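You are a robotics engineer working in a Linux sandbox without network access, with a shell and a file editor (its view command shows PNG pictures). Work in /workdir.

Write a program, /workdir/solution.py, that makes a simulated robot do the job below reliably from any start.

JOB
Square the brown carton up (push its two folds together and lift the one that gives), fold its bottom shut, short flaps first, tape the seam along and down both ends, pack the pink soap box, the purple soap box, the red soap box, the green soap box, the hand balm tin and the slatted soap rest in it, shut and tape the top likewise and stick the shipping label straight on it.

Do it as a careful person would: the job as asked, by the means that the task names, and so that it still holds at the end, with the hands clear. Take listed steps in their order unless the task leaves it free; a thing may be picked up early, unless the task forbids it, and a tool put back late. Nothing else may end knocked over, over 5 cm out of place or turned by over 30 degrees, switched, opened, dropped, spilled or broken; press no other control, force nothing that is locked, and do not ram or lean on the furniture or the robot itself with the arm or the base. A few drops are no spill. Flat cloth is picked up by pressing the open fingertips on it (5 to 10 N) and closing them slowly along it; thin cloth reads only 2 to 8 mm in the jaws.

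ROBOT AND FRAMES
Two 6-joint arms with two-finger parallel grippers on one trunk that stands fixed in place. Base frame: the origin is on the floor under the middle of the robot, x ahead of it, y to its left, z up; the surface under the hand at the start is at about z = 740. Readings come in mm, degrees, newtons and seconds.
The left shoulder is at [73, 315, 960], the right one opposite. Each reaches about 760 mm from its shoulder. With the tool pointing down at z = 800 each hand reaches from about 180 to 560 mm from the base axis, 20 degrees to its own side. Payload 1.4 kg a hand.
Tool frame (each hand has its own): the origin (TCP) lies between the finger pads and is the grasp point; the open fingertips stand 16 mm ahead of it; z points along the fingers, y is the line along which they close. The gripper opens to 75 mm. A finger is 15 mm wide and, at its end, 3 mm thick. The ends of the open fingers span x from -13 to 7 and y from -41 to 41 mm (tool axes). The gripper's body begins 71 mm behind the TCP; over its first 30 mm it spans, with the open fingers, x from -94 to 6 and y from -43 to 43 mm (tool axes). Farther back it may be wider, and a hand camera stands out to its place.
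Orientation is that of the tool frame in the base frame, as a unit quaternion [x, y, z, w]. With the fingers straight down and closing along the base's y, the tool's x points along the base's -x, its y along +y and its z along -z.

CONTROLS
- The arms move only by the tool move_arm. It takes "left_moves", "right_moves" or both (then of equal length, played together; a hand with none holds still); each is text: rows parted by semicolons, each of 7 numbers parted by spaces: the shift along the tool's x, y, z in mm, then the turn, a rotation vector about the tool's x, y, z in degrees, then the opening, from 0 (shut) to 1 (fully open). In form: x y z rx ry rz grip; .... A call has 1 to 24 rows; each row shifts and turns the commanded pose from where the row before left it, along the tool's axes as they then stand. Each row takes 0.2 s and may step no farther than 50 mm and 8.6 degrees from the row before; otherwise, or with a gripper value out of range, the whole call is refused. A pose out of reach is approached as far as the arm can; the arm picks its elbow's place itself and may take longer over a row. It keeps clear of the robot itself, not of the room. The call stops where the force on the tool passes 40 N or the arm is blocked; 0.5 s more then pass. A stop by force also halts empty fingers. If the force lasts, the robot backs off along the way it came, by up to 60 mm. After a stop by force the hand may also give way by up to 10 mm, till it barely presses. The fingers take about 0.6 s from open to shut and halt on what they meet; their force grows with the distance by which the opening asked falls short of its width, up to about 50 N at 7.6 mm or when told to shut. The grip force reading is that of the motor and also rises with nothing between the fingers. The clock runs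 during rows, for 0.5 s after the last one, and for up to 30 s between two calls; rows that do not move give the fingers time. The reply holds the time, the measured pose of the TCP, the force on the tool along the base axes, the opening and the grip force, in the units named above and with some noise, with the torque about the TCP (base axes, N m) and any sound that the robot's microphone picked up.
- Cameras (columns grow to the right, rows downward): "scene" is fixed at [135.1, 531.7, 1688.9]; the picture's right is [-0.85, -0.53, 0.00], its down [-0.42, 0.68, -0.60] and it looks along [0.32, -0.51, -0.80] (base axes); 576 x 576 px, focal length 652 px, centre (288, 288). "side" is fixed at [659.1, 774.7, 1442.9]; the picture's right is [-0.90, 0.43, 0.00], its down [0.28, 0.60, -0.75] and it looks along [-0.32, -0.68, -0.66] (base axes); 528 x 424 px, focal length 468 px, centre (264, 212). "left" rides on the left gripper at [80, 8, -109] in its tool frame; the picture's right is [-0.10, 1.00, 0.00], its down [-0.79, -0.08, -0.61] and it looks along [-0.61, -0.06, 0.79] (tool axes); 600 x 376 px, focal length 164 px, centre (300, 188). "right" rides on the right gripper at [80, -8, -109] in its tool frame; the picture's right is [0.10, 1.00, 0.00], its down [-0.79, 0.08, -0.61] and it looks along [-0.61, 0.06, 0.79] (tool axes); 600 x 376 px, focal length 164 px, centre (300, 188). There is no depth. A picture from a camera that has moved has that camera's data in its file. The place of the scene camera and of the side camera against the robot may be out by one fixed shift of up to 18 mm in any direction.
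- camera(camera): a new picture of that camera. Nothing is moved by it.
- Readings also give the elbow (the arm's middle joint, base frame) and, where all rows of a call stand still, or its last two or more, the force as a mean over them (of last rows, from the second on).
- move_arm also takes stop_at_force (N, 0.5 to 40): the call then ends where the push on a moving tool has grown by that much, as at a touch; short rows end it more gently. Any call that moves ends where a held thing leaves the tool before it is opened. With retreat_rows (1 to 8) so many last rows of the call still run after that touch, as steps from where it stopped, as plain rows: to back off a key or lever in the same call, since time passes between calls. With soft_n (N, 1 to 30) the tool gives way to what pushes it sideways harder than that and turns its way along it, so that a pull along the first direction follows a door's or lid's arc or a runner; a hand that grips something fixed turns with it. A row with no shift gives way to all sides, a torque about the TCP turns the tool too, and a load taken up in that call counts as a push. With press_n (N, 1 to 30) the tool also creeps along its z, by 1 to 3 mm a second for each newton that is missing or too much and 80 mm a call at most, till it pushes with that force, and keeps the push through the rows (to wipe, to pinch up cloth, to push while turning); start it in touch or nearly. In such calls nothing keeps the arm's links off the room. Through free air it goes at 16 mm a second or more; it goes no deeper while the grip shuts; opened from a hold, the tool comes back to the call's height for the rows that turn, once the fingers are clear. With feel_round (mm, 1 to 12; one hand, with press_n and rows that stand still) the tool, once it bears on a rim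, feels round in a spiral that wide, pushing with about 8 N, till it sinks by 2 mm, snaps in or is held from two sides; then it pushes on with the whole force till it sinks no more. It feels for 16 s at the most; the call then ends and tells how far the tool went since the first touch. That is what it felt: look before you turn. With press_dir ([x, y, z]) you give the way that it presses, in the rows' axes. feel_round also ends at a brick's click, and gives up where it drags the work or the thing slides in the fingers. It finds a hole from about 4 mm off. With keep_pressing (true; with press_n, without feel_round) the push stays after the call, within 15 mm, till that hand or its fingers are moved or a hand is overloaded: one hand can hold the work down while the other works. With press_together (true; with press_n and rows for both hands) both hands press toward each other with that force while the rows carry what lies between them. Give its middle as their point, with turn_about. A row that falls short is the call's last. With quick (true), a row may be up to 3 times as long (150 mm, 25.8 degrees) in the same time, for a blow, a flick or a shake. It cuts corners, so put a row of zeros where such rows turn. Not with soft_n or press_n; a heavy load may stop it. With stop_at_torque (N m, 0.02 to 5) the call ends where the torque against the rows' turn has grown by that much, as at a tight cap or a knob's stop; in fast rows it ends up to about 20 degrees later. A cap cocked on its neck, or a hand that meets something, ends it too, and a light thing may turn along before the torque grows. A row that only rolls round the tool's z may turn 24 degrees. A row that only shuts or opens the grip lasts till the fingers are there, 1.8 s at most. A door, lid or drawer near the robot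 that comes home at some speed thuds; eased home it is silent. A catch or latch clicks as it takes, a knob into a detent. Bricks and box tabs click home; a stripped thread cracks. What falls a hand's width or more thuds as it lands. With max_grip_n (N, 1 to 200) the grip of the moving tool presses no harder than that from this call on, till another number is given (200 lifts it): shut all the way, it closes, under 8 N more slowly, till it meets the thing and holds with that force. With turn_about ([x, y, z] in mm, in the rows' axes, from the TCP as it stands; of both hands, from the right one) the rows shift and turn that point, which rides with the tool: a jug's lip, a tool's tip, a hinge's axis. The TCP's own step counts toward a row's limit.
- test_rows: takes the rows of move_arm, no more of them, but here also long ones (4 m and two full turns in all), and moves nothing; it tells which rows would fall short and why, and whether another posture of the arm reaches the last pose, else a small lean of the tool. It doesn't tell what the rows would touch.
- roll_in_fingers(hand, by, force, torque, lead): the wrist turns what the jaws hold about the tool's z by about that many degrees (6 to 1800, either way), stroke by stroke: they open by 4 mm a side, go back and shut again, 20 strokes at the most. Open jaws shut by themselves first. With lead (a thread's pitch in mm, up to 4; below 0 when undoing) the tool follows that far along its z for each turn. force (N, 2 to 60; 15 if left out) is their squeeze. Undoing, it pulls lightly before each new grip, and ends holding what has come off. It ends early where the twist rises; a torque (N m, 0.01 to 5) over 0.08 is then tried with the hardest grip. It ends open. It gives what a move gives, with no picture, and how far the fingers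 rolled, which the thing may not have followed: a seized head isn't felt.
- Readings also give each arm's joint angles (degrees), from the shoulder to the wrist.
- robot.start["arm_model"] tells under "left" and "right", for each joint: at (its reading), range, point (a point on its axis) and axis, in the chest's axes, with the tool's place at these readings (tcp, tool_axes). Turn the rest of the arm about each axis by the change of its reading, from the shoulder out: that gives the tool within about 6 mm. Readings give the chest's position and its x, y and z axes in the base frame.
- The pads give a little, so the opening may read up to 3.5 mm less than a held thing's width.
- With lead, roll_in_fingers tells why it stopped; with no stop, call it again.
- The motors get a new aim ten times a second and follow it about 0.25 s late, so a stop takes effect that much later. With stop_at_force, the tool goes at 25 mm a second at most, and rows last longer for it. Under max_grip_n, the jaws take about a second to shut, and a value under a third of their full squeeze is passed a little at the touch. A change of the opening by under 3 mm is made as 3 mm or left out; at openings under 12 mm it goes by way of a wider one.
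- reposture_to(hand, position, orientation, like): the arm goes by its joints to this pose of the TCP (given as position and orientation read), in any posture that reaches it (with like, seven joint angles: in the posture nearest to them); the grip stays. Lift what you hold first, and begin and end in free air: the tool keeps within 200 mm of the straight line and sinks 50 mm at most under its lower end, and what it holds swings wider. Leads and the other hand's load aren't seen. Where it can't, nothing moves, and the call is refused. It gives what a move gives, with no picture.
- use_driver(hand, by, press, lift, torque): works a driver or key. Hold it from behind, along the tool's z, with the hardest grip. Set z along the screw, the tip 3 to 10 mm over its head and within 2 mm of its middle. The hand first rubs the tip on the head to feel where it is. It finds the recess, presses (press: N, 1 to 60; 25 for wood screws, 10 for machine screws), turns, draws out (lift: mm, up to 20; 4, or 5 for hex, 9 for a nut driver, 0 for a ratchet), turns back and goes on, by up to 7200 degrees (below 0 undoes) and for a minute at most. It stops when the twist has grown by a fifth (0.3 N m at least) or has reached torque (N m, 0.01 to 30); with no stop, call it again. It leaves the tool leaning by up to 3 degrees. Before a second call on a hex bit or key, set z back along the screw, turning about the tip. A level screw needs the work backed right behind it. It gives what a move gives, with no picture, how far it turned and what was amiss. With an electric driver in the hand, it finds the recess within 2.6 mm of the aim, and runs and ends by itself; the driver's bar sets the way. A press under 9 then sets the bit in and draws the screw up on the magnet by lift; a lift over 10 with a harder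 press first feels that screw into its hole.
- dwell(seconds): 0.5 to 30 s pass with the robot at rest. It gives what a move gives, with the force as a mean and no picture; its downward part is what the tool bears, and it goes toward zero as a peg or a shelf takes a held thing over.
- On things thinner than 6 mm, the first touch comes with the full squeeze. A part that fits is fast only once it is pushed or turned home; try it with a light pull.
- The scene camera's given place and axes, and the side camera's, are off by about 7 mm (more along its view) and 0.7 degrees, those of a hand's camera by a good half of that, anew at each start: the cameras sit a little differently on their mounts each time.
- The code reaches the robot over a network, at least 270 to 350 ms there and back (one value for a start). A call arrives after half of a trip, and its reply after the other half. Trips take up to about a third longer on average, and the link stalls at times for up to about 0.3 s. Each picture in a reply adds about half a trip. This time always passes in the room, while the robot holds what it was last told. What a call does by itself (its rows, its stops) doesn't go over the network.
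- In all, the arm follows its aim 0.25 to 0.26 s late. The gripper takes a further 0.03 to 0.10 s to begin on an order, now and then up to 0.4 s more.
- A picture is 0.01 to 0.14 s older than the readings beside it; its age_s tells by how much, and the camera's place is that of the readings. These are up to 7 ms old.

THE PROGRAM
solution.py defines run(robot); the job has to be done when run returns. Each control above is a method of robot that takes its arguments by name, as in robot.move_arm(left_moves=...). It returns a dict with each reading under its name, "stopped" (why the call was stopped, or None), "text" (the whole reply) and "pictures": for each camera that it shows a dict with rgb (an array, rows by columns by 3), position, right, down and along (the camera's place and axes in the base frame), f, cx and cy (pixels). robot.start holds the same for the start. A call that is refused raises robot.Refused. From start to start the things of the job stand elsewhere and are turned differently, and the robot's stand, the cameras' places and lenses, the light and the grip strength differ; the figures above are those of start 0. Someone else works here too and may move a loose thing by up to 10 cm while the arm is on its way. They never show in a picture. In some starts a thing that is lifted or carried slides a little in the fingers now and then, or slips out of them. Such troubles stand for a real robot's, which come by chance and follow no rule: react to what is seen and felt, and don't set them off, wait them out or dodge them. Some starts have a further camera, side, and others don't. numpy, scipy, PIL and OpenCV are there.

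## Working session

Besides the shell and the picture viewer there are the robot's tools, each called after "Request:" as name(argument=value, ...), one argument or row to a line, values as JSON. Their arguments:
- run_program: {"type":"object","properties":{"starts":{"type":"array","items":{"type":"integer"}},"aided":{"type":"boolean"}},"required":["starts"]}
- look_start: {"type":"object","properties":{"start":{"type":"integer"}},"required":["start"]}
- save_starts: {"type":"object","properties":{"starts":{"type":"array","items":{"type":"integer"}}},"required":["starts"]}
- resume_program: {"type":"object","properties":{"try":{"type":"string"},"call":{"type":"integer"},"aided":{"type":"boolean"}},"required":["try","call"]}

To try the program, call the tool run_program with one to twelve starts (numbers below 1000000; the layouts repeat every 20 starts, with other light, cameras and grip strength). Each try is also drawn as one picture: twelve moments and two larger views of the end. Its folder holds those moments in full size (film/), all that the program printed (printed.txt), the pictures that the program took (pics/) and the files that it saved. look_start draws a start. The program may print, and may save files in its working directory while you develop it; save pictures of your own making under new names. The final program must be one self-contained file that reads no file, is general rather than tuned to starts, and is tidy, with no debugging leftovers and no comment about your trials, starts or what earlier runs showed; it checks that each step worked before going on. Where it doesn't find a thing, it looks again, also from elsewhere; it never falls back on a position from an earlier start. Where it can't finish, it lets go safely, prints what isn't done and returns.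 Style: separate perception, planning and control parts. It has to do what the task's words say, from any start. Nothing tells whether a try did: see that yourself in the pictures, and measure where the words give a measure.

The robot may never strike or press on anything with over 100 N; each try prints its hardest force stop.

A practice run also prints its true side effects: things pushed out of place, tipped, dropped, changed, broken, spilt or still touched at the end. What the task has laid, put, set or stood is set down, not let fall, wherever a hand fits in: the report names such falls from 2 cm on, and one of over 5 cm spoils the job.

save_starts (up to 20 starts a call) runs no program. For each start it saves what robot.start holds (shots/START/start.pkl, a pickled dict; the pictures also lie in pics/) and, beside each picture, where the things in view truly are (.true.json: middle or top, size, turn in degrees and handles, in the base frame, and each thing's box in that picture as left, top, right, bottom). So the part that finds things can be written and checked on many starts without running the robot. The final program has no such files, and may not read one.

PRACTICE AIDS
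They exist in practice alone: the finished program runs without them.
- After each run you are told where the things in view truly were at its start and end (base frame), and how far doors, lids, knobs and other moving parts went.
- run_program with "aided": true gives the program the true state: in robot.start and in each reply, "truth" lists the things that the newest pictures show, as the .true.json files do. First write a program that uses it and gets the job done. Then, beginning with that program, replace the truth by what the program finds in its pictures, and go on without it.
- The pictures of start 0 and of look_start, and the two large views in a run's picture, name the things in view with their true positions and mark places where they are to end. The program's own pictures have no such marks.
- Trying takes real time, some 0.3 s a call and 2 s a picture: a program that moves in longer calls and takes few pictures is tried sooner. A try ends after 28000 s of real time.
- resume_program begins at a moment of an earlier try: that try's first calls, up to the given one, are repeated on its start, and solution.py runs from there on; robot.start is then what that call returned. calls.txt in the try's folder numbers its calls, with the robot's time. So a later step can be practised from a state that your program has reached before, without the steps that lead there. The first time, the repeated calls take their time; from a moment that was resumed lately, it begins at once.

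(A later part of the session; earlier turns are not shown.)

View /workdir/tmp/m.png

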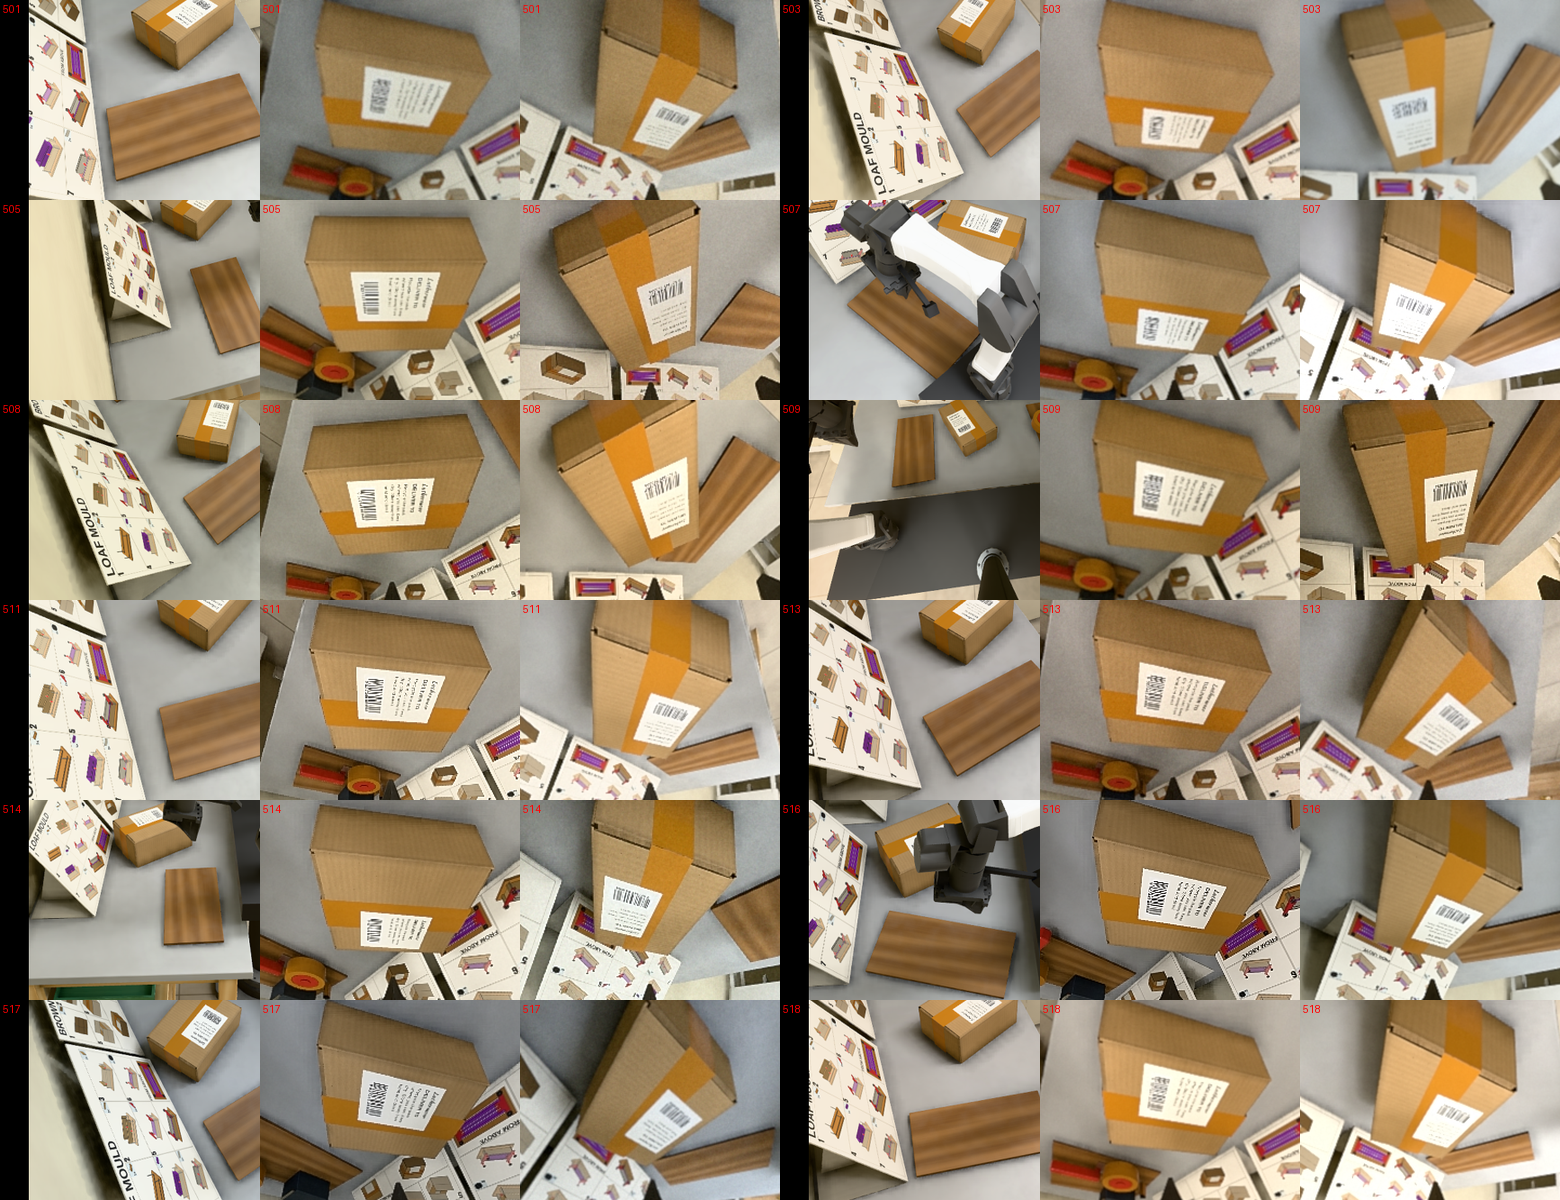

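Request:
run_program(
  starts=[600,602,604,606,607,609,610,612,615,616,617,619],
)

```text
start 600: the program ran to its end; ended at 1111 s after 524 calls; force stops 0; side effects: none; picture: runs/102_start600/film.png
truly, at the start (base frame, mm): brown carton middle [391.0, 51.0, 742.0], turned -97.0 degrees; pink soap box middle [347.0, 330.0, 766.0], turned -83.0 degrees; brown carton inside top [347.0, 57.0, 823.0], turned -97.0 degrees; purple soap box middle [353.0, 240.0, 766.0], turned -85.0 degrees; red soap box middle [459.0, 338.0, 766.0], turned -87.0 degrees; green soap box middle [466.0, 249.0, 766.0], turned -89.0 degrees; hand balm tin middle [559.0, 348.0, 763.0], turned -86.0 degrees; slatted soap rest middle [582.0, 257.0, 760.0], turned 4.0 degrees; shipping label middle [484.0, -468.0, 826.0], turned -102.0 degrees; brown carton back bottom flap middle [280.0, -96.0, 751.0], turned to 0.0 degrees (shut 90.0, open 0.0); brown carton front bottom flap middle [301.0, 63.0, 742.0], turned to 0.0 degrees (shut 90.0, open 0.0); brown carton left bottom flap middle [308.0, 92.0, 748.0], turned to 0.0 degrees (shut 90.0, open 0.0); brown carton back wall middle [371.0, -107.0, 751.0], turned to 178.0 degrees (shut 90.0, open 0.0); brown carton left wall middle [395.0, 81.0, 748.0], turned to 2.0 degrees (shut 90.0, open 0.0); order board middle [463.0, 293.0, 745.0], turned -86.0 degrees; brown carton back top flap middle [462.0, -119.0, 751.0], turned to 0.0 degrees (shut 90.0, open 0.0)
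truly, at the end (base frame, mm): brown carton middle [467.0, -83.0, 792.0], turned -153.0 degrees; pink soap box middle [470.0, 11.0, 763.0], turned -64.0 degrees; brown carton inside top [429.0, -10.0, 748.0], turned -153.0 degrees; purple soap box middle [389.0, -38.0, 763.0], turned 116.0 degrees; red soap box middle [471.0, 10.0, 794.0], turned -64.0 degrees; green soap box middle [386.0, -38.0, 794.0], turned 116.0 degrees; hand balm tin middle [482.0, 16.0, 821.0], turned -50.0 degrees; slatted soap rest middle [395.0, -34.0, 819.0], turned -155.0 degrees; shipping label middle [412.0, 19.0, 845.0], turned -63.0 degrees; red tape gun middle [477.0, -326.0, 780.0], turned -12.0 degrees; packing tool board middle [463.0, -400.0, 745.0], turned -102.0 degrees; order board middle [463.0, 293.0, 745.0], turned -86.0 degrees; label feeder middle [509.0, -474.0, 788.0], turned -102.0 degrees; brown carton right top flap middle [366.0, -43.0, 839.0], turned to 89.9 degrees (shut 90.0, open 0.0); brown carton right wall middle [330.0, -61.0, 792.0], turned to 89.9 degrees (shut 90.0, open 0.0); brown carton back wall middle [392.0, 63.0, 792.0], turned to 90.1 degrees (shut 90.0, open 0.0)
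truly, parts that move: brown carton back bottom flap turns from 90 (shut) to 0 (open) degrees: 0 at the start, -18.9 to 90.3 on the way, 90 at the end; brown carton front bottom flap turns from 90 (shut) to 0 (open) degrees: 0 at the start, -4.3 to 90.4 on the way, 90 at the end; brown carton left bottom flap turns from 90 (shut) to 0 (open) degrees: 0 at the start, 0 to 155.6 on the way, 89.7 at the end; brown carton back wall turns from 90 (shut) to 0 (open) degrees: 178 at the start, 45 to 178 on the way, 90.1 at the end; brown carton left wall turns from 90 (shut) to 0 (open) degrees: 2 at the start, 2 to 135 on the way, 89.9 at the end; brown carton back top flap turns from 90 (shut) to 0 (open) degrees: 0 at the start, -0.1 to 90.3 on the way, 90.2 at the end; brown carton right wall turns from 90 (shut) to 0 (open) degrees: 2 at the start, 2 to 135 on the way, 89.9 at the end; brown carton right top flap turns from 90 (shut) to 0 (open) degrees: -0 at the start, -0 to 90 on the way, 89.9 at the end
The carton is packed, taped and labelled.

start 602: the program ran to its end; ended at 466 s after 211 calls; force stops 0; side effects: pk gun is still touched; picture: runs/102_start602/film.png
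truly, at the start (base frame, mm): brown carton middle [372.0, 50.0, 742.0], turned -90.0 degrees; pink soap box middle [360.0, 291.0, 766.0], turned -28.0 degrees; brown carton inside top [327.0, 50.0, 823.0], turned -90.0 degrees; purple soap box middle [437.0, 245.0, 766.0], turned -30.0 degrees; red soap box middle [418.0, 388.0, 766.0], turned -32.0 degrees; green soap box middle [495.0, 342.0, 766.0], turned -34.0 degrees; hand balm tin middle [467.0, 475.0, 763.0], turned -31.0 degrees; slatted soap rest middle [555.0, 441.0, 760.0], turned 59.0 degrees; shipping label middle [428.0, -465.0, 826.0], turned -86.0 degrees; brown carton front bottom flap middle [281.0, 50.0, 742.0], turned to 0.0 degrees (shut 90.0, open 0.0); brown carton left bottom flap middle [285.0, 80.0, 748.0], turned to 0.0 degrees (shut 90.0, open 0.0); brown carton back bottom flap middle [281.0, -110.0, 751.0], turned to 0.0 degrees (shut 90.0, open 0.0); brown carton left wall middle [372.0, 80.0, 748.0], turned to 2.0 degrees (shut 90.0, open 0.0); brown carton back wall middle [372.0, -110.0, 751.0], turned to 178.0 degrees (shut 90.0, open 0.0); brown carton left top flap middle [459.0, 80.0, 748.0], turned to 0.0 degrees (shut 90.0, open 0.0); brown carton front top flap middle [463.0, 50.0, 742.0], turned to 0.0 degrees (shut 90.0, open 0.0)
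truly, at the end (base frame, mm): brown carton middle [397.0, -99.0, 871.0], turned -24.0 degrees; pink soap box middle [360.0, 291.0, 766.0], turned -28.0 degrees; brown carton inside top [430.0, -24.0, 916.0], turned -24.0 degrees; purple soap box middle [437.0, 245.0, 766.0], turned -30.0 degrees; red soap box middle [418.0, 388.0, 766.0], turned -32.0 degrees; green soap box middle [495.0, 342.0, 766.0], turned -34.0 degrees; hand balm tin middle [467.0, 475.0, 763.0], turned -31.0 degrees; slatted soap rest middle [555.0, 441.0, 760.0], turned 59.0 degrees; shipping label middle [428.0, -465.0, 826.0], turned -86.0 degrees; red tape gun middle [268.0, -336.0, 817.0], turned 23.0 degrees; packing tool board middle [389.0, -406.0, 745.0], turned -86.0 degrees; label feeder middle [454.0, -463.0, 788.0], turned -86.0 degrees; brown carton front top flap middle [397.0, -99.0, 780.0], turned to -0.1 degrees (shut 90.0, open 0.0); order board middle [456.0, 365.0, 745.0], turned -31.0 degrees; brown carton front bottom flap middle [410.0, -69.0, 947.0], turned to 52.0 degrees (shut 90.0, open 0.0); brown carton left wall middle [331.0, 21.0, 871.0], turned to 87.6 degrees (shut 90.0, open 0.0)
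truly, parts that move: brown carton front bottom flap turns from 90 (shut) to 0 (open) degrees: 0 at the start, -0.4 to 89.1 on the way, 52 at the end; brown carton left bottom flap turns from 90 (shut) to 0 (open) degrees: 0 at the start, 0 to 154.2 on the way, 91.1 at the end; brown carton back bottom flap turns from 90 (shut) to 0 (open) degrees: 0 at the start, -19.2 to 90.4 on the way, 53 at the end; brown carton left wall turns from 90 (shut) to 0 (open) degrees: 2 at the start, 2 to 135 on the way, 87.6 at the end; brown carton back wall turns from 90 (shut) to 0 (open) degrees: 178 at the start, 45 to 178 on the way, 92.4 at the end; brown carton left top flap turns from 90 (shut) to 0 (open) degrees: 0 at the start, 0 to 0 on the way, -0 at the end; brown carton front top flap turns from 90 (shut) to 0 (open) degrees: 0 at the start, -0.5 to 0.9 on the way, -0.1 at the end; brown carton back top flap turns from 90 (shut) to 0 (open) degrees: 0 at the start, 0 to 2.7 on the way, 1.9 at the end
fetch gun: a move ended early (stopped in row 9 (right hand): the held thing left the tool; the commanded pose is now the measured one)
The gun slipped out of the fingers.
fetch gun: a move ended early (stopped in row 10 (right hand): the held thing left the tool; the commanded pose is now the measured one)
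The gun slipped out of the fingers.
fetch gun: the gun can't be found
fetch gun: the gun can't be found
fetch gun: the gun can't be found
fetch gun: the gun can't be found
fetch gun: the gun can't be found
Not done: fetch gun, tape seam, turn on end, turn top up, move to fold, find goods, pack the pink soap box, pack the purple soap box, pack the red soap box, pack the green soap box, pack the hand balm tin, pack the slatted soap rest, hold and fold over, turn to tape, fold long flaps, tape seam, return gun, turn to label, stick label

start 604: the program ran to its end; ended at 1104 s after 525 calls; force stops 0; side effects: none; picture: runs/102_start604/film.png
truly, at the start (base frame, mm): brown carton middle [372.0, 150.0, 742.0], turned -90.0 degrees; pink soap box middle [503.0, 585.0, 766.0], turned -159.0 degrees; brown carton inside top [327.0, 150.0, 823.0], turned -90.0 degrees; purple soap box middle [418.0, 558.0, 766.0], turned -161.0 degrees; red soap box middle [538.0, 478.0, 766.0], turned -163.0 degrees; green soap box middle [452.0, 450.0, 766.0], turned -165.0 degrees; hand balm tin middle [570.0, 383.0, 763.0], turned -162.0 degrees; slatted soap rest middle [488.0, 340.0, 760.0], turned -72.0 degrees; shipping label middle [450.0, -354.0, 826.0], turned -90.0 degrees; brown carton back bottom flap middle [281.0, -10.0, 751.0], turned to 0.0 degrees (shut 90.0, open 0.0); brown carton back wall middle [372.0, -10.0, 751.0], turned to 178.0 degrees (shut 90.0, open 0.0); brown carton front bottom flap middle [281.0, 150.0, 742.0], turned to 0.0 degrees (shut 90.0, open 0.0); brown carton back top flap middle [463.0, -10.0, 751.0], turned to 0.0 degrees (shut 90.0, open 0.0); brown carton left bottom flap middle [285.0, 180.0, 748.0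], turned to 0.0 degrees (shut 90.0, open 0.0); brown carton left wall middle [372.0, 180.0, 748.0], turned to 2.0 degrees (shut 90.0, open 0.0); red tape gun middle [414.0, -217.0, 780.0], turned 0.0 degrees
truly, at the end (base frame, mm): brown carton middle [500.0, -39.0, 792.0], turned -152.0 degrees; pink soap box middle [503.0, 58.0, 763.0], turned 115.0 degrees; purple soap box middle [424.0, 11.0, 763.0], turned -64.0 degrees; red soap box middle [504.0, 56.0, 794.0], turned -66.0 degrees; green soap box middle [429.0, 13.0, 794.0], turned 116.0 degrees; hand balm tin middle [516.0, 64.0, 821.0], turned -126.0 degrees; slatted soap rest middle [428.0, 16.0, 819.0], turned -149.0 degrees; shipping label middle [445.0, 56.0, 845.0], turned -64.0 degrees; label feeder middle [476.0, -354.0, 788.0], turned -90.0 degrees; packing tool board middle [416.0, -292.0, 745.0], turned -90.0 degrees; red tape gun middle [414.0, -219.0, 780.0], turned 0.0 degrees; brown carton back wall middle [424.0, 106.0, 792.0], turned to 90.1 degrees (shut 90.0, open 0.0); order board middle [495.0, 464.0, 745.0], turned -162.0 degrees; brown carton back top flap middle [443.0, 70.0, 843.0], turned to 90.3 degrees (shut 90.0, open 0.0); brown carton right top flap middle [399.0, 1.0, 839.0], turned to 90.0 degrees (shut 90.0, open 0.0); brown carton left top flap middle [525.0, 67.0, 839.0], turned to 90.0 degrees (shut 90.0, open 0.0)
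truly, parts that move: brown carton back bottom flap turns from 90 (shut) to 0 (open) degrees: 0 at the start, -19 to 90.4 on the way, 90 at the end; brown carton back wall turns from 90 (shut) to 0 (open) degrees: 178 at the start, 45 to 178 on the way, 90.1 at the end; brown carton front bottom flap turns from 90 (shut) to 0 (open) degrees: 0 at the start, -2 to 90.3 on the way, 90 at the end; brown carton back top flap turns from 90 (shut) to 0 (open) degrees: 0 at the start, -0.6 to 90.3 on the way, 90.3 at the end; brown carton left bottom flap turns from 90 (shut) to 0 (open) degrees: 0 at the start, 0 to 153.5 on the way, 89.7 at the end; brown carton left wall turns from 90 (shut) to 0 (open) degrees: 2 at the start, 2 to 135 on the way, 89.9 at the end; brown carton right bottom flap turns from 90 (shut) to 0 (open) degrees: -0 at the start, -0 to 157.7 on the way, 89.7 at the end; brown carton right wall turns from 90 (shut) to 0 (open) degrees: 2 at the start, 2 to 135 on the way, 89.9 at the end
The carton is packed, taped and labelled.

start 606: the program ran to its end; ended at 1218 s after 572 calls; force stops 0; side effects: none; picture: runs/102_start606/film.png
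truly, at the start (base frame, mm): brown carton middle [316.0, 65.0, 742.0], turned -87.0 degrees; pink soap box middle [261.0, 390.0, 766.0], turned -102.0 degrees; brown carton inside top [271.0, 63.0, 823.0], turned -87.0 degrees; purple soap box middle [238.0, 303.0, 766.0], turned -104.0 degrees; red soap box middle [370.0, 361.0, 766.0], turned -106.0 degrees; green soap box middle [347.0, 274.0, 766.0], turned -108.0 degrees; hand balm tin middle [467.0, 338.0, 763.0], turned -105.0 degrees; slatted soap rest middle [459.0, 245.0, 760.0], turned -15.0 degrees; shipping label middle [429.0, -464.0, 826.0], turned -72.0 degrees; brown carton front bottom flap middle [225.0, 60.0, 742.0], turned to 0.0 degrees (shut 90.0, open 0.0); brown carton left bottom flap middle [227.0, 90.0, 748.0], turned to 0.0 degrees (shut 90.0, open 0.0); brown carton back bottom flap middle [234.0, -99.0, 751.0], turned to 0.0 degrees (shut 90.0, open 0.0); brown carton left wall middle [314.0, 95.0, 748.0], turned to 2.0 degrees (shut 90.0, open 0.0); brown carton back wall middle [325.0, -94.0, 751.0], turned to 178.0 degrees (shut 90.0, open 0.0); order board middle [359.0, 318.0, 745.0], turned -105.0 degrees; brown carton front top flap middle [407.0, 70.0, 742.0], turned to 0.0 degrees (shut 90.0, open 0.0)
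truly, at the end (base frame, mm): brown carton middle [461.0, -73.0, 792.0], turned -153.0 degrees; pink soap box middle [464.0, 19.0, 763.0], turned -65.0 degrees; purple soap box middle [386.0, -27.0, 763.0], turned 115.0 degrees; red soap box middle [467.0, 19.0, 794.0], turned -65.0 degrees; green soap box middle [386.0, -26.0, 794.0], turned 115.0 degrees; hand balm tin middle [474.0, 25.0, 821.0], turned -65.0 degrees; slatted soap rest middle [383.0, -25.0, 819.0], turned -155.0 degrees; shipping label middle [409.0, 25.0, 846.0], turned -64.0 degrees; red tape gun middle [354.0, -346.0, 780.0], turned 18.0 degrees; order board middle [359.0, 318.0, 745.0], turned -105.0 degrees; packing tool board middle [377.0, -416.0, 745.0], turned -72.0 degrees; label feeder middle [454.0, -457.0, 788.0], turned -72.0 degrees; brown carton right top flap middle [360.0, -33.0, 839.0], turned to 90.0 degrees (shut 90.0, open 0.0); brown carton back wall middle [387.0, 73.0, 792.0], turned to 90.1 degrees (shut 90.0, open 0.0); brown carton back top flap middle [405.0, 36.0, 843.0], turned to 90.2 degrees (shut 90.0, open 0.0); brown carton right wall middle [324.0, -51.0, 792.0], turned to 89.9 degrees (shut 90.0, open 0.0)
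truly, parts that move: brown carton front bottom flap turns from 90 (shut) to 0 (open) degrees: 0 at the start, -0.4 to 90.4 on the way, 90 at the end; brown carton left bottom flap turns from 90 (shut) to 0 (open) degrees: 0 at the start, 0 to 155.9 on the way, 89.7 at the end; brown carton back bottom flap turns from 90 (shut) to 0 (open) degrees: 0 at the start, -9.2 to 90.4 on the way, 90 at the end; brown carton left wall turns from 90 (shut) to 0 (open) degrees: 2 at the start, 2 to 135 on the way, 89.9 at the end; brown carton back wall turns from 90 (shut) to 0 (open) degrees: 178 at the start, 45 to 178 on the way, 90.1 at the end; brown carton front top flap turns from 90 (shut) to 0 (open) degrees: 0 at the start, -3.9 to 90.3 on the way, 90.2 at the end; brown carton left top flap turns from 90 (shut) to 0 (open) degrees: 0 at the start, 0 to 90 on the way, 89.9 at the end; brown carton back top flap turns from 90 (shut) to 0 (open) degrees: 0 at the start, -0.5 to 90.3 on the way, 90.2 at the end
pack the green soap box: the green soap box has been moved
The carton is packed, taped and labelled.

start 607: the program ran to its end; ended at 1187 s after 575 calls; force stops 0; side effects: none; picture: runs/102_start607/film.png
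truly, at the start (base frame, mm): brown carton middle [293.0, 27.0, 742.0], turned -97.0 degrees; pink soap box middle [250.0, 331.0, 766.0], turned -78.0 degrees; brown carton inside top [248.0, 32.0, 823.0], turned -97.0 degrees; purple soap box middle [264.0, 242.0, 766.0], turned -80.0 degrees; red soap box middle [362.0, 348.0, 766.0], turned -82.0 degrees; green soap box middle [376.0, 260.0, 766.0], turned -84.0 degrees; hand balm tin middle [460.0, 366.0, 763.0], turned -81.0 degrees; slatted soap rest middle [490.0, 278.0, 760.0], turned 9.0 degrees; shipping label middle [429.0, -467.0, 826.0], turned -79.0 degrees; brown carton left wall middle [296.0, 57.0, 748.0], turned to 2.0 degrees (shut 90.0, open 0.0); order board middle [368.0, 304.0, 745.0], turned -81.0 degrees; brown carton left bottom flap middle [210.0, 67.0, 748.0], turned to 0.0 degrees (shut 90.0, open 0.0); brown carton front bottom flap middle [202.0, 38.0, 742.0], turned to 0.0 degrees (shut 90.0, open 0.0); brown carton left top flap middle [383.0, 46.0, 748.0], turned to 0.0 degrees (shut 90.0, open 0.0); brown carton front top flap middle [383.0, 16.0, 742.0], turned to 0.0 degrees (shut 90.0, open 0.0); brown carton back wall middle [273.0, -132.0, 751.0], turned to 178.0 degrees (shut 90.0, open 0.0)
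truly, at the end (base frame, mm): brown carton middle [447.0, -39.0, 792.0], turned -153.0 degrees; pink soap box middle [450.0, 54.0, 763.0], turned -65.0 degrees; purple soap box middle [372.0, 9.0, 763.0], turned 115.0 degrees; red soap box middle [448.0, 56.0, 794.0], turned -65.0 degrees; green soap box middle [367.0, 7.0, 794.0], turned 116.0 degrees; hand balm tin middle [460.0, 60.0, 821.0], turned -51.0 degrees; slatted soap rest middle [370.0, 8.0, 819.0], turned -154.0 degrees; shipping label middle [392.0, 59.0, 845.0], turned -64.0 degrees; red tape gun middle [364.0, -342.0, 780.0], turned 12.0 degrees; order board middle [368.0, 304.0, 745.0], turned -81.0 degrees; packing tool board middle [382.0, -413.0, 745.0], turned -79.0 degrees; label feeder middle [454.0, -462.0, 788.0], turned -79.0 degrees; brown carton back wall middle [372.0, 107.0, 792.0], turned to 90.1 degrees (shut 90.0, open 0.0); brown carton back top flap middle [391.0, 71.0, 843.0], turned to 90.2 degrees (shut 90.0, open 0.0); brown carton left top flap middle [473.0, 67.0, 839.0], turned to 89.9 degrees (shut 90.0, open 0.0); brown carton right top flap middle [346.0, 1.0, 839.0], turned to 90.0 degrees (shut 90.0, open 0.0)
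truly, parts that move: brown carton left wall turns from 90 (shut) to 0 (open) degrees: 2 at the start, 2 to 135 on the way, 89.9 at the end; brown carton left bottom flap turns from 90 (shut) to 0 (open) degrees: 0 at the start, 0 to 155.1 on the way, 89.7 at the end; brown carton front bottom flap turns from 90 (shut) to 0 (open) degrees: 0 at the start, -2 to 90.3 on the way, 90 at the end; brown carton left top flap turns from 90 (shut) to 0 (open) degrees: 0 at the start, 0 to 90 on the way, 89.9 at the end; brown carton front top flap turns from 90 (shut) to 0 (open) degrees: 0 at the start, -6 to 90.3 on the way, 90.2 at the end; brown carton back wall turns from 90 (shut) to 0 (open) degrees: 178 at the start, 45 to 178 on the way, 90.1 at the end; brown carton back bottom flap turns from 90 (shut) to 0 (open) degrees: 0 at the start, -19.6 to 90.3 on the way, 90 at the end; brown carton back top flap turns from 90 (shut) to 0 (open) degrees: 0 at the start, -1.2 to 90.3 on the way, 90.2 at the end
pack the slatted soap rest: the slatted soap rest has been moved
The carton is packed, taped and labelled.

start 609: the program ran to its end; ended at 1253 s after 601 calls; force stops 0; side effects: none; picture: runs/102_start609/film.png
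truly, at the start (base frame, mm): brown carton middle [363.0, 51.0, 742.0], turned -89.0 degrees; pink soap box middle [291.0, 333.0, 766.0], turned -83.0 degrees; brown carton inside top [318.0, 50.0, 823.0], turned -89.0 degrees; purple soap box middle [298.0, 243.0, 766.0], turned -85.0 degrees; red soap box middle [404.0, 341.0, 766.0], turned -87.0 degrees; green soap box middle [410.0, 251.0, 766.0], turned -89.0 degrees; hand balm tin middle [503.0, 350.0, 763.0], turned -86.0 degrees; slatted soap rest middle [526.0, 260.0, 760.0], turned 4.0 degrees; shipping label middle [478.0, -448.0, 826.0], turned -85.0 degrees; brown carton back bottom flap middle [274.0, -110.0, 751.0], turned to 0.0 degrees (shut 90.0, open 0.0); brown carton front bottom flap middle [271.0, 49.0, 742.0], turned to 0.0 degrees (shut 90.0, open 0.0); order board middle [407.0, 296.0, 745.0], turned -86.0 degrees; brown carton back wall middle [365.0, -109.0, 751.0], turned to 178.0 degrees (shut 90.0, open 0.0); brown carton left bottom flap middle [275.0, 80.0, 748.0], turned to 0.0 degrees (shut 90.0, open 0.0); brown carton left wall middle [362.0, 81.0, 748.0], turned to 2.0 degrees (shut 90.0, open 0.0); brown carton back top flap middle [456.0, -108.0, 751.0], turned to 0.0 degrees (shut 90.0, open 0.0)
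truly, at the end (base frame, mm): brown carton middle [476.0, -72.0, 792.0], turned -155.0 degrees; pink soap box middle [486.0, 20.0, 763.0], turned -67.0 degrees; purple soap box middle [401.0, -25.0, 763.0], turned 113.0 degrees; red soap box middle [489.0, 19.0, 794.0], turned -67.0 degrees; green soap box middle [396.0, -27.0, 794.0], turned 113.0 degrees; hand balm tin middle [495.0, 23.0, 821.0], turned -53.0 degrees; slatted soap rest middle [403.0, -24.0, 819.0], turned -158.0 degrees; shipping label middle [428.0, 28.0, 845.0], turned -65.0 degrees; red tape gun middle [427.0, -314.0, 780.0], turned 6.0 degrees; order board middle [407.0, 296.0, 745.0], turned -86.0 degrees; packing tool board middle [438.0, -390.0, 745.0], turned -85.0 degrees; label feeder middle [504.0, -446.0, 788.0], turned -85.0 degrees; brown carton back wall middle [407.0, 76.0, 792.0], turned to 90.1 degrees (shut 90.0, open 0.0); brown carton right top flap middle [377.0, -28.0, 839.0], turned to 89.9 degrees (shut 90.0, open 0.0); brown carton back top flap middle [424.0, 40.0, 843.0], turned to 90.2 degrees (shut 90.0, open 0.0); brown carton right wall middle [340.0, -45.0, 792.0], turned to 89.9 degrees (shut 90.0, open 0.0)
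truly, parts that move: brown carton back bottom flap turns from 90 (shut) to 0 (open) degrees: 0 at the start, -18.7 to 90.4 on the way, 90 at the end; brown carton front bottom flap turns from 90 (shut) to 0 (open) degrees: 0 at the start, -0.9 to 90.3 on the way, 90 at the end; brown carton back wall turns from 90 (shut) to 0 (open) degrees: 178 at the start, 45 to 178 on the way, 90.1 at the end; brown carton left bottom flap turns from 90 (shut) to 0 (open) degrees: 0 at the start, 0 to 154.3 on the way, 89.7 at the end; brown carton left wall turns from 90 (shut) to 0 (open) degrees: 2 at the start, 2 to 135 on the way, 89.9 at the end; brown carton back top flap turns from 90 (shut) to 0 (open) degrees: 0 at the start, -0.3 to 90.3 on the way, 90.2 at the end; brown carton front top flap turns from 90 (shut) to 0 (open) degrees: 0 at the start, -7.1 to 90.3 on the way, 90.2 at the end; brown carton right wall turns from 90 (shut) to 0 (open) degrees: 2 at the start, 2 to 135 on the way, 89.9 at the end
pack the green soap box: a move ended early (stopped in row 3 (left hand): the held thing left the tool; the commanded pose is now the measured one)
The green soap box slipped out of the fingers.
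pack the slatted soap rest: a move ended early (stopped in row 4 (left hand): the held thing left the tool; the commanded pose is now the measured one)
The slatted soap rest slipped out of the fingers.
return gun: a move ended early (stopped in row 6 (right hand): the held thing left the tool; the commanded pose is now the measured one)
The gun slipped out of the fingers.
The carton is packed, taped and labelled.

start 610: the program ran to its end; ended at 1082 s after 525 calls; force stops 0; side effects: none; picture: runs/102_start610/film.png
truly, at the start (base frame, mm): brown carton middle [406.0, 22.0, 742.0], turned -90.0 degrees; pink soap box middle [332.0, 313.0, 766.0], turned -84.0 degrees; brown carton inside top [361.0, 22.0, 823.0], turned -90.0 degrees; purple soap box middle [337.0, 223.0, 766.0], turned -86.0 degrees; red soap box middle [445.0, 320.0, 766.0], turned -88.0 degrees; green soap box middle [450.0, 230.0, 766.0], turned -90.0 degrees; hand balm tin middle [545.0, 328.0, 763.0], turned -87.0 degrees; slatted soap rest middle [566.0, 237.0, 760.0], turned 3.0 degrees; shipping label middle [542.0, -474.0, 826.0], turned -91.0 degrees; brown carton front bottom flap middle [314.0, 22.0, 742.0], turned to 0.0 degrees (shut 90.0, open 0.0); brown carton back bottom flap middle [314.0, -138.0, 751.0], turned to 0.0 degrees (shut 90.0, open 0.0); brown carton left bottom flap middle [318.0, 52.0, 748.0], turned to 0.0 degrees (shut 90.0, open 0.0); order board middle [447.0, 275.0, 745.0], turned -87.0 degrees; brown carton left wall middle [406.0, 52.0, 748.0], turned to 2.0 degrees (shut 90.0, open 0.0); brown carton back wall middle [406.0, -138.0, 751.0], turned to 178.0 degrees (shut 90.0, open 0.0); brown carton left top flap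 middle [493.0, 52.0, 748.0], turned to 0.0 degrees (shut 90.0, open 0.0)
truly, at the end (base frame, mm): brown carton middle [472.0, -58.0, 792.0], turned -154.0 degrees; brown carton inside top [435.0, 16.0, 748.0], turned -154.0 degrees; purple soap box middle [397.0, -15.0, 763.0], turned 115.0 degrees; hand balm tin middle [491.0, 40.0, 821.0], turned -52.0 degrees; slatted soap rest middle [396.0, -11.0, 819.0], turned -155.0 degrees; shipping label middle [417.0, 43.0, 846.0], turned -64.0 degrees; order board middle [447.0, 275.0, 745.0], turned -87.0 degrees; red tape gun middle [506.0, -339.0, 780.0], turned 0.0 degrees; packing tool board middle [509.0, -412.0, 745.0], turned -91.0 degrees; brown carton back wall middle [399.0, 89.0, 792.0], turned to 90.1 degrees (shut 90.0, open 0.0); brown carton back top flap middle [417.0, 53.0, 843.0], turned to 90.3 degrees (shut 90.0, open 0.0); brown carton right top flap middle [372.0, -16.0, 839.0], turned to 90.0 degrees (shut 90.0, open 0.0); label feeder middle [568.0, -475.0, 788.0], turned -91.0 degrees; brown carton right wall middle [335.0, -34.0, 792.0], turned to 89.9 degrees (shut 90.0, open 0.0); brown carton front top flap middle [454.0, -21.0, 843.0], turned to 90.2 degrees (shut 90.0, open 0.0); brown carton left top flap middle [499.0, 47.0, 839.0], turned to 90.0 degrees (shut 90.0, open 0.0)
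truly, parts that move: brown carton front bottom flap turns from 90 (shut) to 0 (open) degrees: 0 at the start, -0.6 to 90.3 on the way, 90 at the end; brown carton back bottom flap turns from 90 (shut) to 0 (open) degrees: 0 at the start, -9.2 to 90.4 on the way, 90 at the end; brown carton left bottom flap turns from 90 (shut) to 0 (open) degrees: 0 at the start, 0 to 154.8 on the way, 89.7 at the end; brown carton left wall turns from 90 (shut) to 0 (open) degrees: 2 at the start, 2 to 135 on the way, 89.9 at the end; brown carton back wall turns from 90 (shut) to 0 (open) degrees: 178 at the start, 45 to 178 on the way, 90.1 at the end; brown carton left top flap turns from 90 (shut) to 0 (open) degrees: 0 at the start, 0 to 92.5 on the way, 90 at the end; brown carton front top flap turns from 90 (shut) to 0 (open) degrees: 0 at the start, -5.8 to 90.3 on the way, 90.2 at the end; brown carton back top flap turns from 90 (shut) to 0 (open) degrees: 0 at the start, -0.7 to 90.3 on the way, 90.3 at the end
The carton is packed, taped and labelled.

start 612: the program ran to its end; ended at 1102 s after 527 calls; force stops 0; side effects: none; picture: runs/102_start612/film.png
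truly, at the start (base frame, mm): brown carton middle [400.0, 53.0, 742.0], turned -87.0 degrees; pink soap box middle [391.0, 263.0, 766.0], turned -11.0 degrees; brown carton inside top [355.0, 50.0, 823.0], turned -87.0 degrees; purple soap box middle [478.0, 241.0, 766.0], turned -13.0 degrees; red soap box middle [418.0, 372.0, 766.0], turned -15.0 degrees; green soap box middle [506.0, 351.0, 766.0], turned -17.0 degrees; hand balm tin middle [441.0, 470.0, 763.0], turned -14.0 degrees; slatted soap rest middle [534.0, 463.0, 760.0], turned 76.0 degrees; shipping label middle [470.0, -470.0, 826.0], turned -93.0 degrees; brown carton front bottom flap middle [308.0, 48.0, 742.0], turned to 0.0 degrees (shut 90.0, open 0.0); brown carton left bottom flap middle [311.0, 78.0, 748.0], turned to 0.0 degrees (shut 90.0, open 0.0); brown carton back bottom flap middle [317.0, -112.0, 751.0], turned to 0.0 degrees (shut 90.0, open 0.0); brown carton left wall middle [398.0, 83.0, 748.0], turned to 2.0 degrees (shut 90.0, open 0.0); brown carton right bottom flap middle [323.0, -142.0, 745.0], turned to -0.0 degrees (shut 90.0, open 0.0); brown carton back wall middle [409.0, -107.0, 751.0], turned to 178.0 degrees (shut 90.0, open 0.0); brown carton left top flap middle [485.0, 88.0, 748.0], turned to 0.0 degrees (shut 90.0, open 0.0)
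truly, at the end (base frame, mm): brown carton middle [472.0, -58.0, 792.0], turned -153.0 degrees; pink soap box middle [480.0, 37.0, 763.0], turned 114.0 degrees; brown carton inside top [436.0, 15.0, 748.0], turned -153.0 degrees; purple soap box middle [402.0, -7.0, 763.0], turned -66.0 degrees; red soap box middle [482.0, 37.0, 794.0], turned -66.0 degrees; green soap box middle [400.0, -12.0, 794.0], turned 115.0 degrees; hand balm tin middle [495.0, 41.0, 821.0], turned 24.0 degrees; slatted soap rest middle [398.0, -8.0, 819.0], turned -156.0 degrees; shipping label middle [417.0, 40.0, 845.0], turned -64.0 degrees; red tape gun middle [437.0, -335.0, 780.0], turned -3.0 degrees; packing tool board middle [438.0, -407.0, 745.0], turned -93.0 degrees; order board middle [462.0, 361.0, 745.0], turned -14.0 degrees; label feeder middle [496.0, -472.0, 788.0], turned -93.0 degrees; brown carton back wall middle [399.0, 89.0, 792.0], turned to 90.1 degrees (shut 90.0, open 0.0); brown carton back top flap middle [417.0, 52.0, 843.0], turned to 90.3 degrees (shut 90.0, open 0.0); brown carton right top flap middle [372.0, -16.0, 839.0], turned to 90.0 degrees (shut 90.0, open 0.0)
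truly, parts that move: brown carton front bottom flap turns from 90 (shut) to 0 (open) degrees: 0 at the start, -0.8 to 90.4 on the way, 90 at the end; brown carton left bottom flap turns from 90 (shut) to 0 (open) degrees: 0 at the start, 0 to 156.8 on the way, 89.7 at the end; brown carton back bottom flap turns from 90 (shut) to 0 (open) degrees: 0 at the start, -12.8 to 90.3 on the way, 90 at the end; brown carton left wall turns from 90 (shut) to 0 (open) degrees: 2 at the start, 2 to 135 on the way, 89.9 at the end; brown carton right bottom flap turns from 90 (shut) to 0 (open) degrees: -0 at the start, -0 to 154.9 on the way, 89.7 at the end; brown carton back wall turns from 90 (shut) to 0 (open) degrees: 178 at the start, 45 to 178 on the way, 90.1 at the end; brown carton left top flap turns from 90 (shut) to 0 (open) degrees: 0 at the start, 0 to 91.9 on the way, 90 at the end; brown carton back top flap turns from 90 (shut) to 0 (open) degrees: 0 at the start, -0.1 to 90.3 on the way, 90.3 at the end
The carton is packed, taped and labelled.

start 615: the program ran to its end; ended at 1109 s after 527 calls; force stops 0; side effects: none; picture: runs/102_start615/film.png
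truly, at the start (base frame, mm): brown carton middle [405.0, 62.0, 742.0], turned -89.0 degrees; pink soap box middle [498.0, 246.0, 766.0], turned 12.0 degrees; brown carton inside top [360.0, 62.0, 823.0], turned -89.0 degrees; purple soap box middle [587.0, 260.0, 766.0], turned 10.0 degrees; red soap box middle [480.0, 358.0, 766.0], turned 8.0 degrees; green soap box middle [569.0, 372.0, 766.0], turned 6.0 degrees; hand balm tin middle [463.0, 457.0, 763.0], turned 9.0 degrees; slatted soap rest middle [551.0, 486.0, 760.0], turned 99.0 degrees; shipping label middle [489.0, -464.0, 826.0], turned -101.0 degrees; brown carton back bottom flap middle [315.0, -98.0, 751.0], turned to 0.0 degrees (shut 90.0, open 0.0); brown carton front bottom flap middle [314.0, 62.0, 742.0], turned to 0.0 degrees (shut 90.0, open 0.0); brown carton left bottom flap middle [317.0, 92.0, 748.0], turned to 0.0 degrees (shut 90.0, open 0.0); brown carton back wall middle [406.0, -97.0, 751.0], turned to 178.0 degrees (shut 90.0, open 0.0); brown carton left wall middle [405.0, 93.0, 748.0], turned to 2.0 degrees (shut 90.0, open 0.0); brown carton back top flap middle [498.0, -97.0, 751.0], turned to 0.0 degrees (shut 90.0, open 0.0); brown carton front top flap middle [496.0, 63.0, 742.0], turned to 0.0 degrees (shut 90.0, open 0.0)
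truly, at the end (base frame, mm): brown carton middle [468.0, -30.0, 792.0], turned -153.0 degrees; pink soap box middle [396.0, 17.0, 763.0], turned -66.0 degrees; brown carton inside top [431.0, 43.0, 748.0], turned -153.0 degrees; purple soap box middle [475.0, 61.0, 763.0], turned 114.0 degrees; red soap box middle [400.0, 18.0, 794.0], turned -66.0 degrees; green soap box middle [488.0, 65.0, 794.0], turned -63.0 degrees; hand balm tin middle [386.0, 12.0, 821.0], turned -140.0 degrees; slatted soap rest middle [478.0, 69.0, 819.0], turned 29.0 degrees; shipping label middle [414.0, 68.0, 845.0], turned -63.0 degrees; red tape gun middle [478.0, -326.0, 780.0], turned -10.0 degrees; packing tool board middle [466.0, -396.0, 745.0], turned -101.0 degrees; brown carton back wall middle [395.0, 117.0, 792.0], turned to 90.1 degrees (shut 90.0, open 0.0); brown carton back top flap middle [413.0, 80.0, 843.0], turned to 90.3 degrees (shut 90.0, open 0.0); label feeder middle [515.0, -468.0, 788.0], turned -101.0 degrees; order board middle [525.0, 365.0, 745.0], turned 9.0 degrees; brown carton left top flap middle [495.0, 75.0, 839.0], turned to 90.0 degrees (shut 90.0, open 0.0)
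truly, parts that move: brown carton back bottom flap turns from 90 (shut) to 0 (open) degrees: 0 at the start, -12.8 to 90.4 on the way, 90 at the end; brown carton front bottom flap turns from 90 (shut) to 0 (open) degrees: 0 at the start, -1.6 to 90.3 on the way, 90 at the end; brown carton left bottom flap turns from 90 (shut) to 0 (open) degrees: 0 at the start, 0 to 154.1 on the way, 89.7 at the end; brown carton back wall turns from 90 (shut) to 0 (open) degrees: 178 at the start, 45 to 178 on the way, 90.1 at the end; brown carton left wall turns from 90 (shut) to 0 (open) degrees: 2 at the start, 2 to 135 on the way, 89.9 at the end; brown carton back top flap turns from 90 (shut) to 0 (open) degrees: 0 at the start, -0.8 to 90.3 on the way, 90.3 at the end; brown carton front top flap turns from 90 (shut) to 0 (open) degrees: 0 at the start, -2.8 to 90.3 on the way, 90.2 at the end; brown carton right wall turns from 90 (shut) to 0 (open) degrees: 2 at the start, 2 to 135 on the way, 89.9 at the end
The carton is packed, taped and labelled.

start 616: the program ran to its end; ended at 1255 s after 597 calls; force stops 0; side effects: none; picture: runs/102_start616/film.png
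truly, at the start (base frame, mm): brown carton middle [315.0, 25.0, 742.0], turned -93.0 degrees; pink soap box middle [281.0, 357.0, 766.0], turned -102.0 degrees; brown carton inside top [271.0, 27.0, 823.0], turned -93.0 degrees; purple soap box middle [258.0, 270.0, 766.0], turned -104.0 degrees; red soap box middle [390.0, 328.0, 766.0], turned -106.0 degrees; green soap box middle [367.0, 241.0, 766.0], turned -108.0 degrees; hand balm tin middle [487.0, 304.0, 763.0], turned -105.0 degrees; slatted soap rest middle [478.0, 211.0, 760.0], turned -15.0 degrees; shipping label middle [374.0, -492.0, 826.0], turned -97.0 degrees; order board middle [378.0, 284.0, 745.0], turned -105.0 degrees; brown carton front bottom flap middle [224.0, 29.0, 742.0], turned to 0.0 degrees (shut 90.0, open 0.0); brown carton back bottom flap middle [216.0, -131.0, 751.0], turned to 0.0 degrees (shut 90.0, open 0.0); brown carton back wall middle [307.0, -135.0, 751.0], turned to 178.0 degrees (shut 90.0, open 0.0); brown carton left bottom flap middle [229.0, 59.0, 748.0], turned to 0.0 degrees (shut 90.0, open 0.0); brown carton left wall middle [317.0, 55.0, 748.0], turned to 2.0 degrees (shut 90.0, open 0.0); brown carton front top flap middle [406.0, 20.0, 742.0], turned to 0.0 degrees (shut 90.0, open 0.0)
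truly, at the end (base frame, mm): brown carton middle [468.0, -67.0, 792.0], turned -152.0 degrees; pink soap box middle [470.0, 25.0, 763.0], turned 116.0 degrees; brown carton inside top [429.0, 5.0, 748.0], turned -152.0 degrees; purple soap box middle [393.0, -19.0, 763.0], turned 116.0 degrees; red soap box middle [470.0, 25.0, 794.0], turned -64.0 degrees; green soap box middle [391.0, -21.0, 794.0], turned 116.0 degrees; hand balm tin middle [480.0, 29.0, 821.0], turned -66.0 degrees; slatted soap rest middle [391.0, -21.0, 819.0], turned -154.0 degrees; shipping label middle [441.0, -26.0, 846.0], turned -63.0 degrees; red tape gun middle [370.0, -353.0, 780.0], turned -7.0 degrees; packing tool board middle [348.0, -426.0, 745.0], turned -97.0 degrees; order board middle [378.0, 284.0, 745.0], turned -105.0 degrees; label feeder middle [400.0, -495.0, 788.0], turned -97.0 degrees; brown carton back wall middle [391.0, 77.0, 792.0], turned to 90.1 degrees (shut 90.0, open 0.0); brown carton right top flap middle [366.0, -28.0, 839.0], turned to 89.9 degrees (shut 90.0, open 0.0); brown carton back top flap middle [410.0, 41.0, 843.0], turned to 90.2 degrees (shut 90.0, open 0.0)
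truly, parts that move: brown carton front bottom flap turns from 90 (shut) to 0 (open) degrees: 0 at the start, -1.8 to 90.4 on the way, 90 at the end; brown carton back bottom flap turns from 90 (shut) to 0 (open) degrees: 0 at the start, -14.3 to 90.4 on the way, 90 at the end; brown carton back wall turns from 90 (shut) to 0 (open) degrees: 178 at the start, 45 to 178 on the way, 90.1 at the end; brown carton left bottom flap turns from 90 (shut) to 0 (open) degrees: 0 at the start, 0 to 149.1 on the way, 89.7 at the end; brown carton left wall turns from 90 (shut) to 0 (open) degrees: 2 at the start, 2 to 135 on the way, 89.9 at the end; brown carton front top flap turns from 90 (shut) to 0 (open) degrees: 0 at the start, -5.1 to 90.3 on the way, 90.2 at the end; brown carton back top flap turns from 90 (shut) to 0 (open) degrees: 0 at the start, -0.6 to 90.3 on the way, 90.2 at the end; brown carton right top flap turns from 90 (shut) to 0 (open) degrees: -0 at the start, -0 to 92.8 on the way, 89.9 at the end
pack the pink soap box: a move ended early (stopped in row 8 (left hand): the held thing left the tool; the commanded pose is now the measured one)
The pink soap box slipped out of the fingers.
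tape seam: a move ended early (stopped in row 6 (right hand): the held thing left the tool; the commanded pose is now the measured one)
The gun slipped out of the fingers.
The carton is packed, taped and labelled.

start 617: the program ran to its end; ended at 1191 s after 560 calls; force stops 0; side effects: none; picture: runs/102_start617/film.png
truly, at the start (base frame, mm): brown carton middle [288.0, 27.0, 742.0], turned -96.0 degrees; pink soap box middle [263.0, 332.0, 766.0], turned -85.0 degrees; brown carton inside top [244.0, 32.0, 823.0], turned -96.0 degrees; purple soap box middle [266.0, 242.0, 766.0], turned -87.0 degrees; red soap box middle [375.0, 336.0, 766.0], turned -89.0 degrees; green soap box middle [379.0, 246.0, 766.0], turned -91.0 degrees; hand balm tin middle [475.0, 343.0, 763.0], turned -88.0 degrees; slatted soap rest middle [495.0, 251.0, 760.0], turned 2.0 degrees; shipping label middle [399.0, -460.0, 826.0], turned -100.0 degrees; brown carton left wall middle [291.0, 57.0, 748.0], turned to 2.0 degrees (shut 90.0, open 0.0); order board middle [377.0, 291.0, 745.0], turned -88.0 degrees; brown carton left bottom flap middle [204.0, 67.0, 748.0], turned to 0.0 degrees (shut 90.0, open 0.0); brown carton front bottom flap middle [197.0, 37.0, 742.0], turned to 0.0 degrees (shut 90.0, open 0.0); brown carton back wall middle [271.0, -132.0, 751.0], turned to 178.0 degrees (shut 90.0, open 0.0); brown carton left top flap middle [378.0, 48.0, 748.0], turned to 0.0 degrees (shut 90.0, open 0.0); brown carton front top flap middle [379.0, 18.0, 742.0], turned to 0.0 degrees (shut 90.0, open 0.0)
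truly, at the end (base frame, mm): brown carton middle [447.0, -61.0, 792.0], turned -150.0 degrees; pink soap box middle [445.0, 36.0, 763.0], turned -62.0 degrees; purple soap box middle [370.0, -14.0, 763.0], turned 118.0 degrees; red soap box middle [447.0, 36.0, 794.0], turned -62.0 degrees; green soap box middle [368.0, -16.0, 794.0], turned 118.0 degrees; hand balm tin middle [453.0, 39.0, 821.0], turned -47.0 degrees; slatted soap rest middle [368.0, -17.0, 819.0], turned -151.0 degrees; shipping label middle [414.0, -21.0, 845.0], turned -61.0 degrees; red tape gun middle [379.0, -320.0, 780.0], turned -9.0 degrees; order board middle [377.0, 291.0, 745.0], turned -88.0 degrees; packing tool board middle [375.0, -393.0, 745.0], turned -100.0 degrees; label feeder middle [424.0, -464.0, 788.0], turned -100.0 degrees; brown carton back wall middle [365.0, 80.0, 792.0], turned to 90.1 degrees (shut 90.0, open 0.0); brown carton back top flap middle [386.0, 45.0, 843.0], turned to 90.2 degrees (shut 90.0, open 0.0); brown carton right top flap middle [345.0, -26.0, 839.0], turned to 90.0 degrees (shut 90.0, open 0.0); brown carton right wall middle [309.0, -46.0, 792.0], turned to 89.9 degrees (shut 90.0, open 0.0)
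truly, parts that move: brown carton left wall turns from 90 (shut) to 0 (open) degrees: 2 at the start, 2 to 135 on the way, 89.9 at the end; brown carton left bottom flap turns from 90 (shut) to 0 (open) degrees: 0 at the start, 0 to 155.2 on the way, 89.7 at the end; brown carton front bottom flap turns from 90 (shut) to 0 (open) degrees: 0 at the start, -1.9 to 90.4 on the way, 90 at the end; brown carton back wall turns from 90 (shut) to 0 (open) degrees: 178 at the start, 45 to 178 on the way, 90.1 at the end; brown carton left top flap turns from 90 (shut) to 0 (open) degrees: 0 at the start, 0 to 90 on the way, 90 at the end; brown carton front top flap turns from 90 (shut) to 0 (open) degrees: 0 at the start, -6.1 to 90.3 on the way, 90.2 at the end; brown carton back bottom flap turns from 90 (shut) to 0 (open) degrees: 0 at the start, -13.6 to 90.4 on the way, 90 at the end; brown carton back top flap turns from 90 (shut) to 0 (open) degrees: 0 at the start, -0.7 to 90.3 on the way, 90.2 at the end
The carton is packed, taped and labelled.

start 619: the program ran to its end; ended at 1150 s after 543 calls; force stops 0; side effects: none; picture: runs/102_start619/film.png
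truly, at the start (base frame, mm): brown carton middle [389.0, 21.0, 742.0], turned -82.0 degrees; pink soap box middle [371.0, 317.0, 766.0], turned -79.0 degrees; brown carton inside top [345.0, 14.0, 823.0], turned -82.0 degrees; purple soap box middle [383.0, 228.0, 766.0], turned -81.0 degrees; red soap box middle [483.0, 332.0, 766.0], turned -83.0 degrees; green soap box middle [495.0, 243.0, 766.0], turned -85.0 degrees; hand balm tin middle [582.0, 347.0, 763.0], turned -82.0 degrees; slatted soap rest middle [610.0, 258.0, 760.0], turned 8.0 degrees; shipping label middle [496.0, -463.0, 826.0], turned -95.0 degrees; brown carton front bottom flap middle [299.0, 8.0, 742.0], turned to 0.0 degrees (shut 90.0, open 0.0); brown carton left bottom flap middle [298.0, 38.0, 748.0], turned to 0.0 degrees (shut 90.0, open 0.0); brown carton back bottom flap middle [321.0, -151.0, 751.0], turned to 0.0 degrees (shut 90.0, open 0.0); brown carton left wall middle [385.0, 51.0, 748.0], turned to 2.0 degrees (shut 90.0, open 0.0); brown carton back wall middle [412.0, -137.0, 751.0], turned to 178.0 degrees (shut 90.0, open 0.0); order board middle [489.0, 287.0, 745.0], turned -82.0 degrees; brown carton left top flap middle [471.0, 63.0, 748.0], turned to 0.0 degrees (shut 90.0, open 0.0)
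truly, at the end (base frame, mm): brown carton middle [472.0, -92.0, 792.0], turned -143.0 degrees; pink soap box middle [460.0, 1.0, 763.0], turned -55.0 degrees; brown carton inside top [422.0, -27.0, 748.0], turned -143.0 degrees; purple soap box middle [388.0, -61.0, 763.0], turned 126.0 degrees; red soap box middle [463.0, 1.0, 794.0], turned -55.0 degrees; green soap box middle [386.0, -63.0, 794.0], turned 126.0 degrees; hand balm tin middle [470.0, 7.0, 821.0], turned -40.0 degrees; slatted soap rest middle [389.0, -62.0, 819.0], turned -144.0 degrees; shipping label middle [407.0, -11.0, 845.0], turned -54.0 degrees; red tape gun middle [465.0, -325.0, 780.0], turned -4.0 degrees; packing tool board middle [466.0, -399.0, 745.0], turned -95.0 degrees; brown carton right top flap middle [366.0, -70.0, 839.0], turned to 89.9 degrees (shut 90.0, open 0.0); brown carton right wall middle [334.0, -95.0, 792.0], turned to 89.9 degrees (shut 90.0, open 0.0); order board middle [489.0, 287.0, 745.0], turned -82.0 degrees; label feeder middle [522.0, -465.0, 788.0], turned -95.0 degrees; brown carton front top flap middle [447.0, -60.0, 843.0], turned to 90.2 degrees (shut 90.0, open 0.0)
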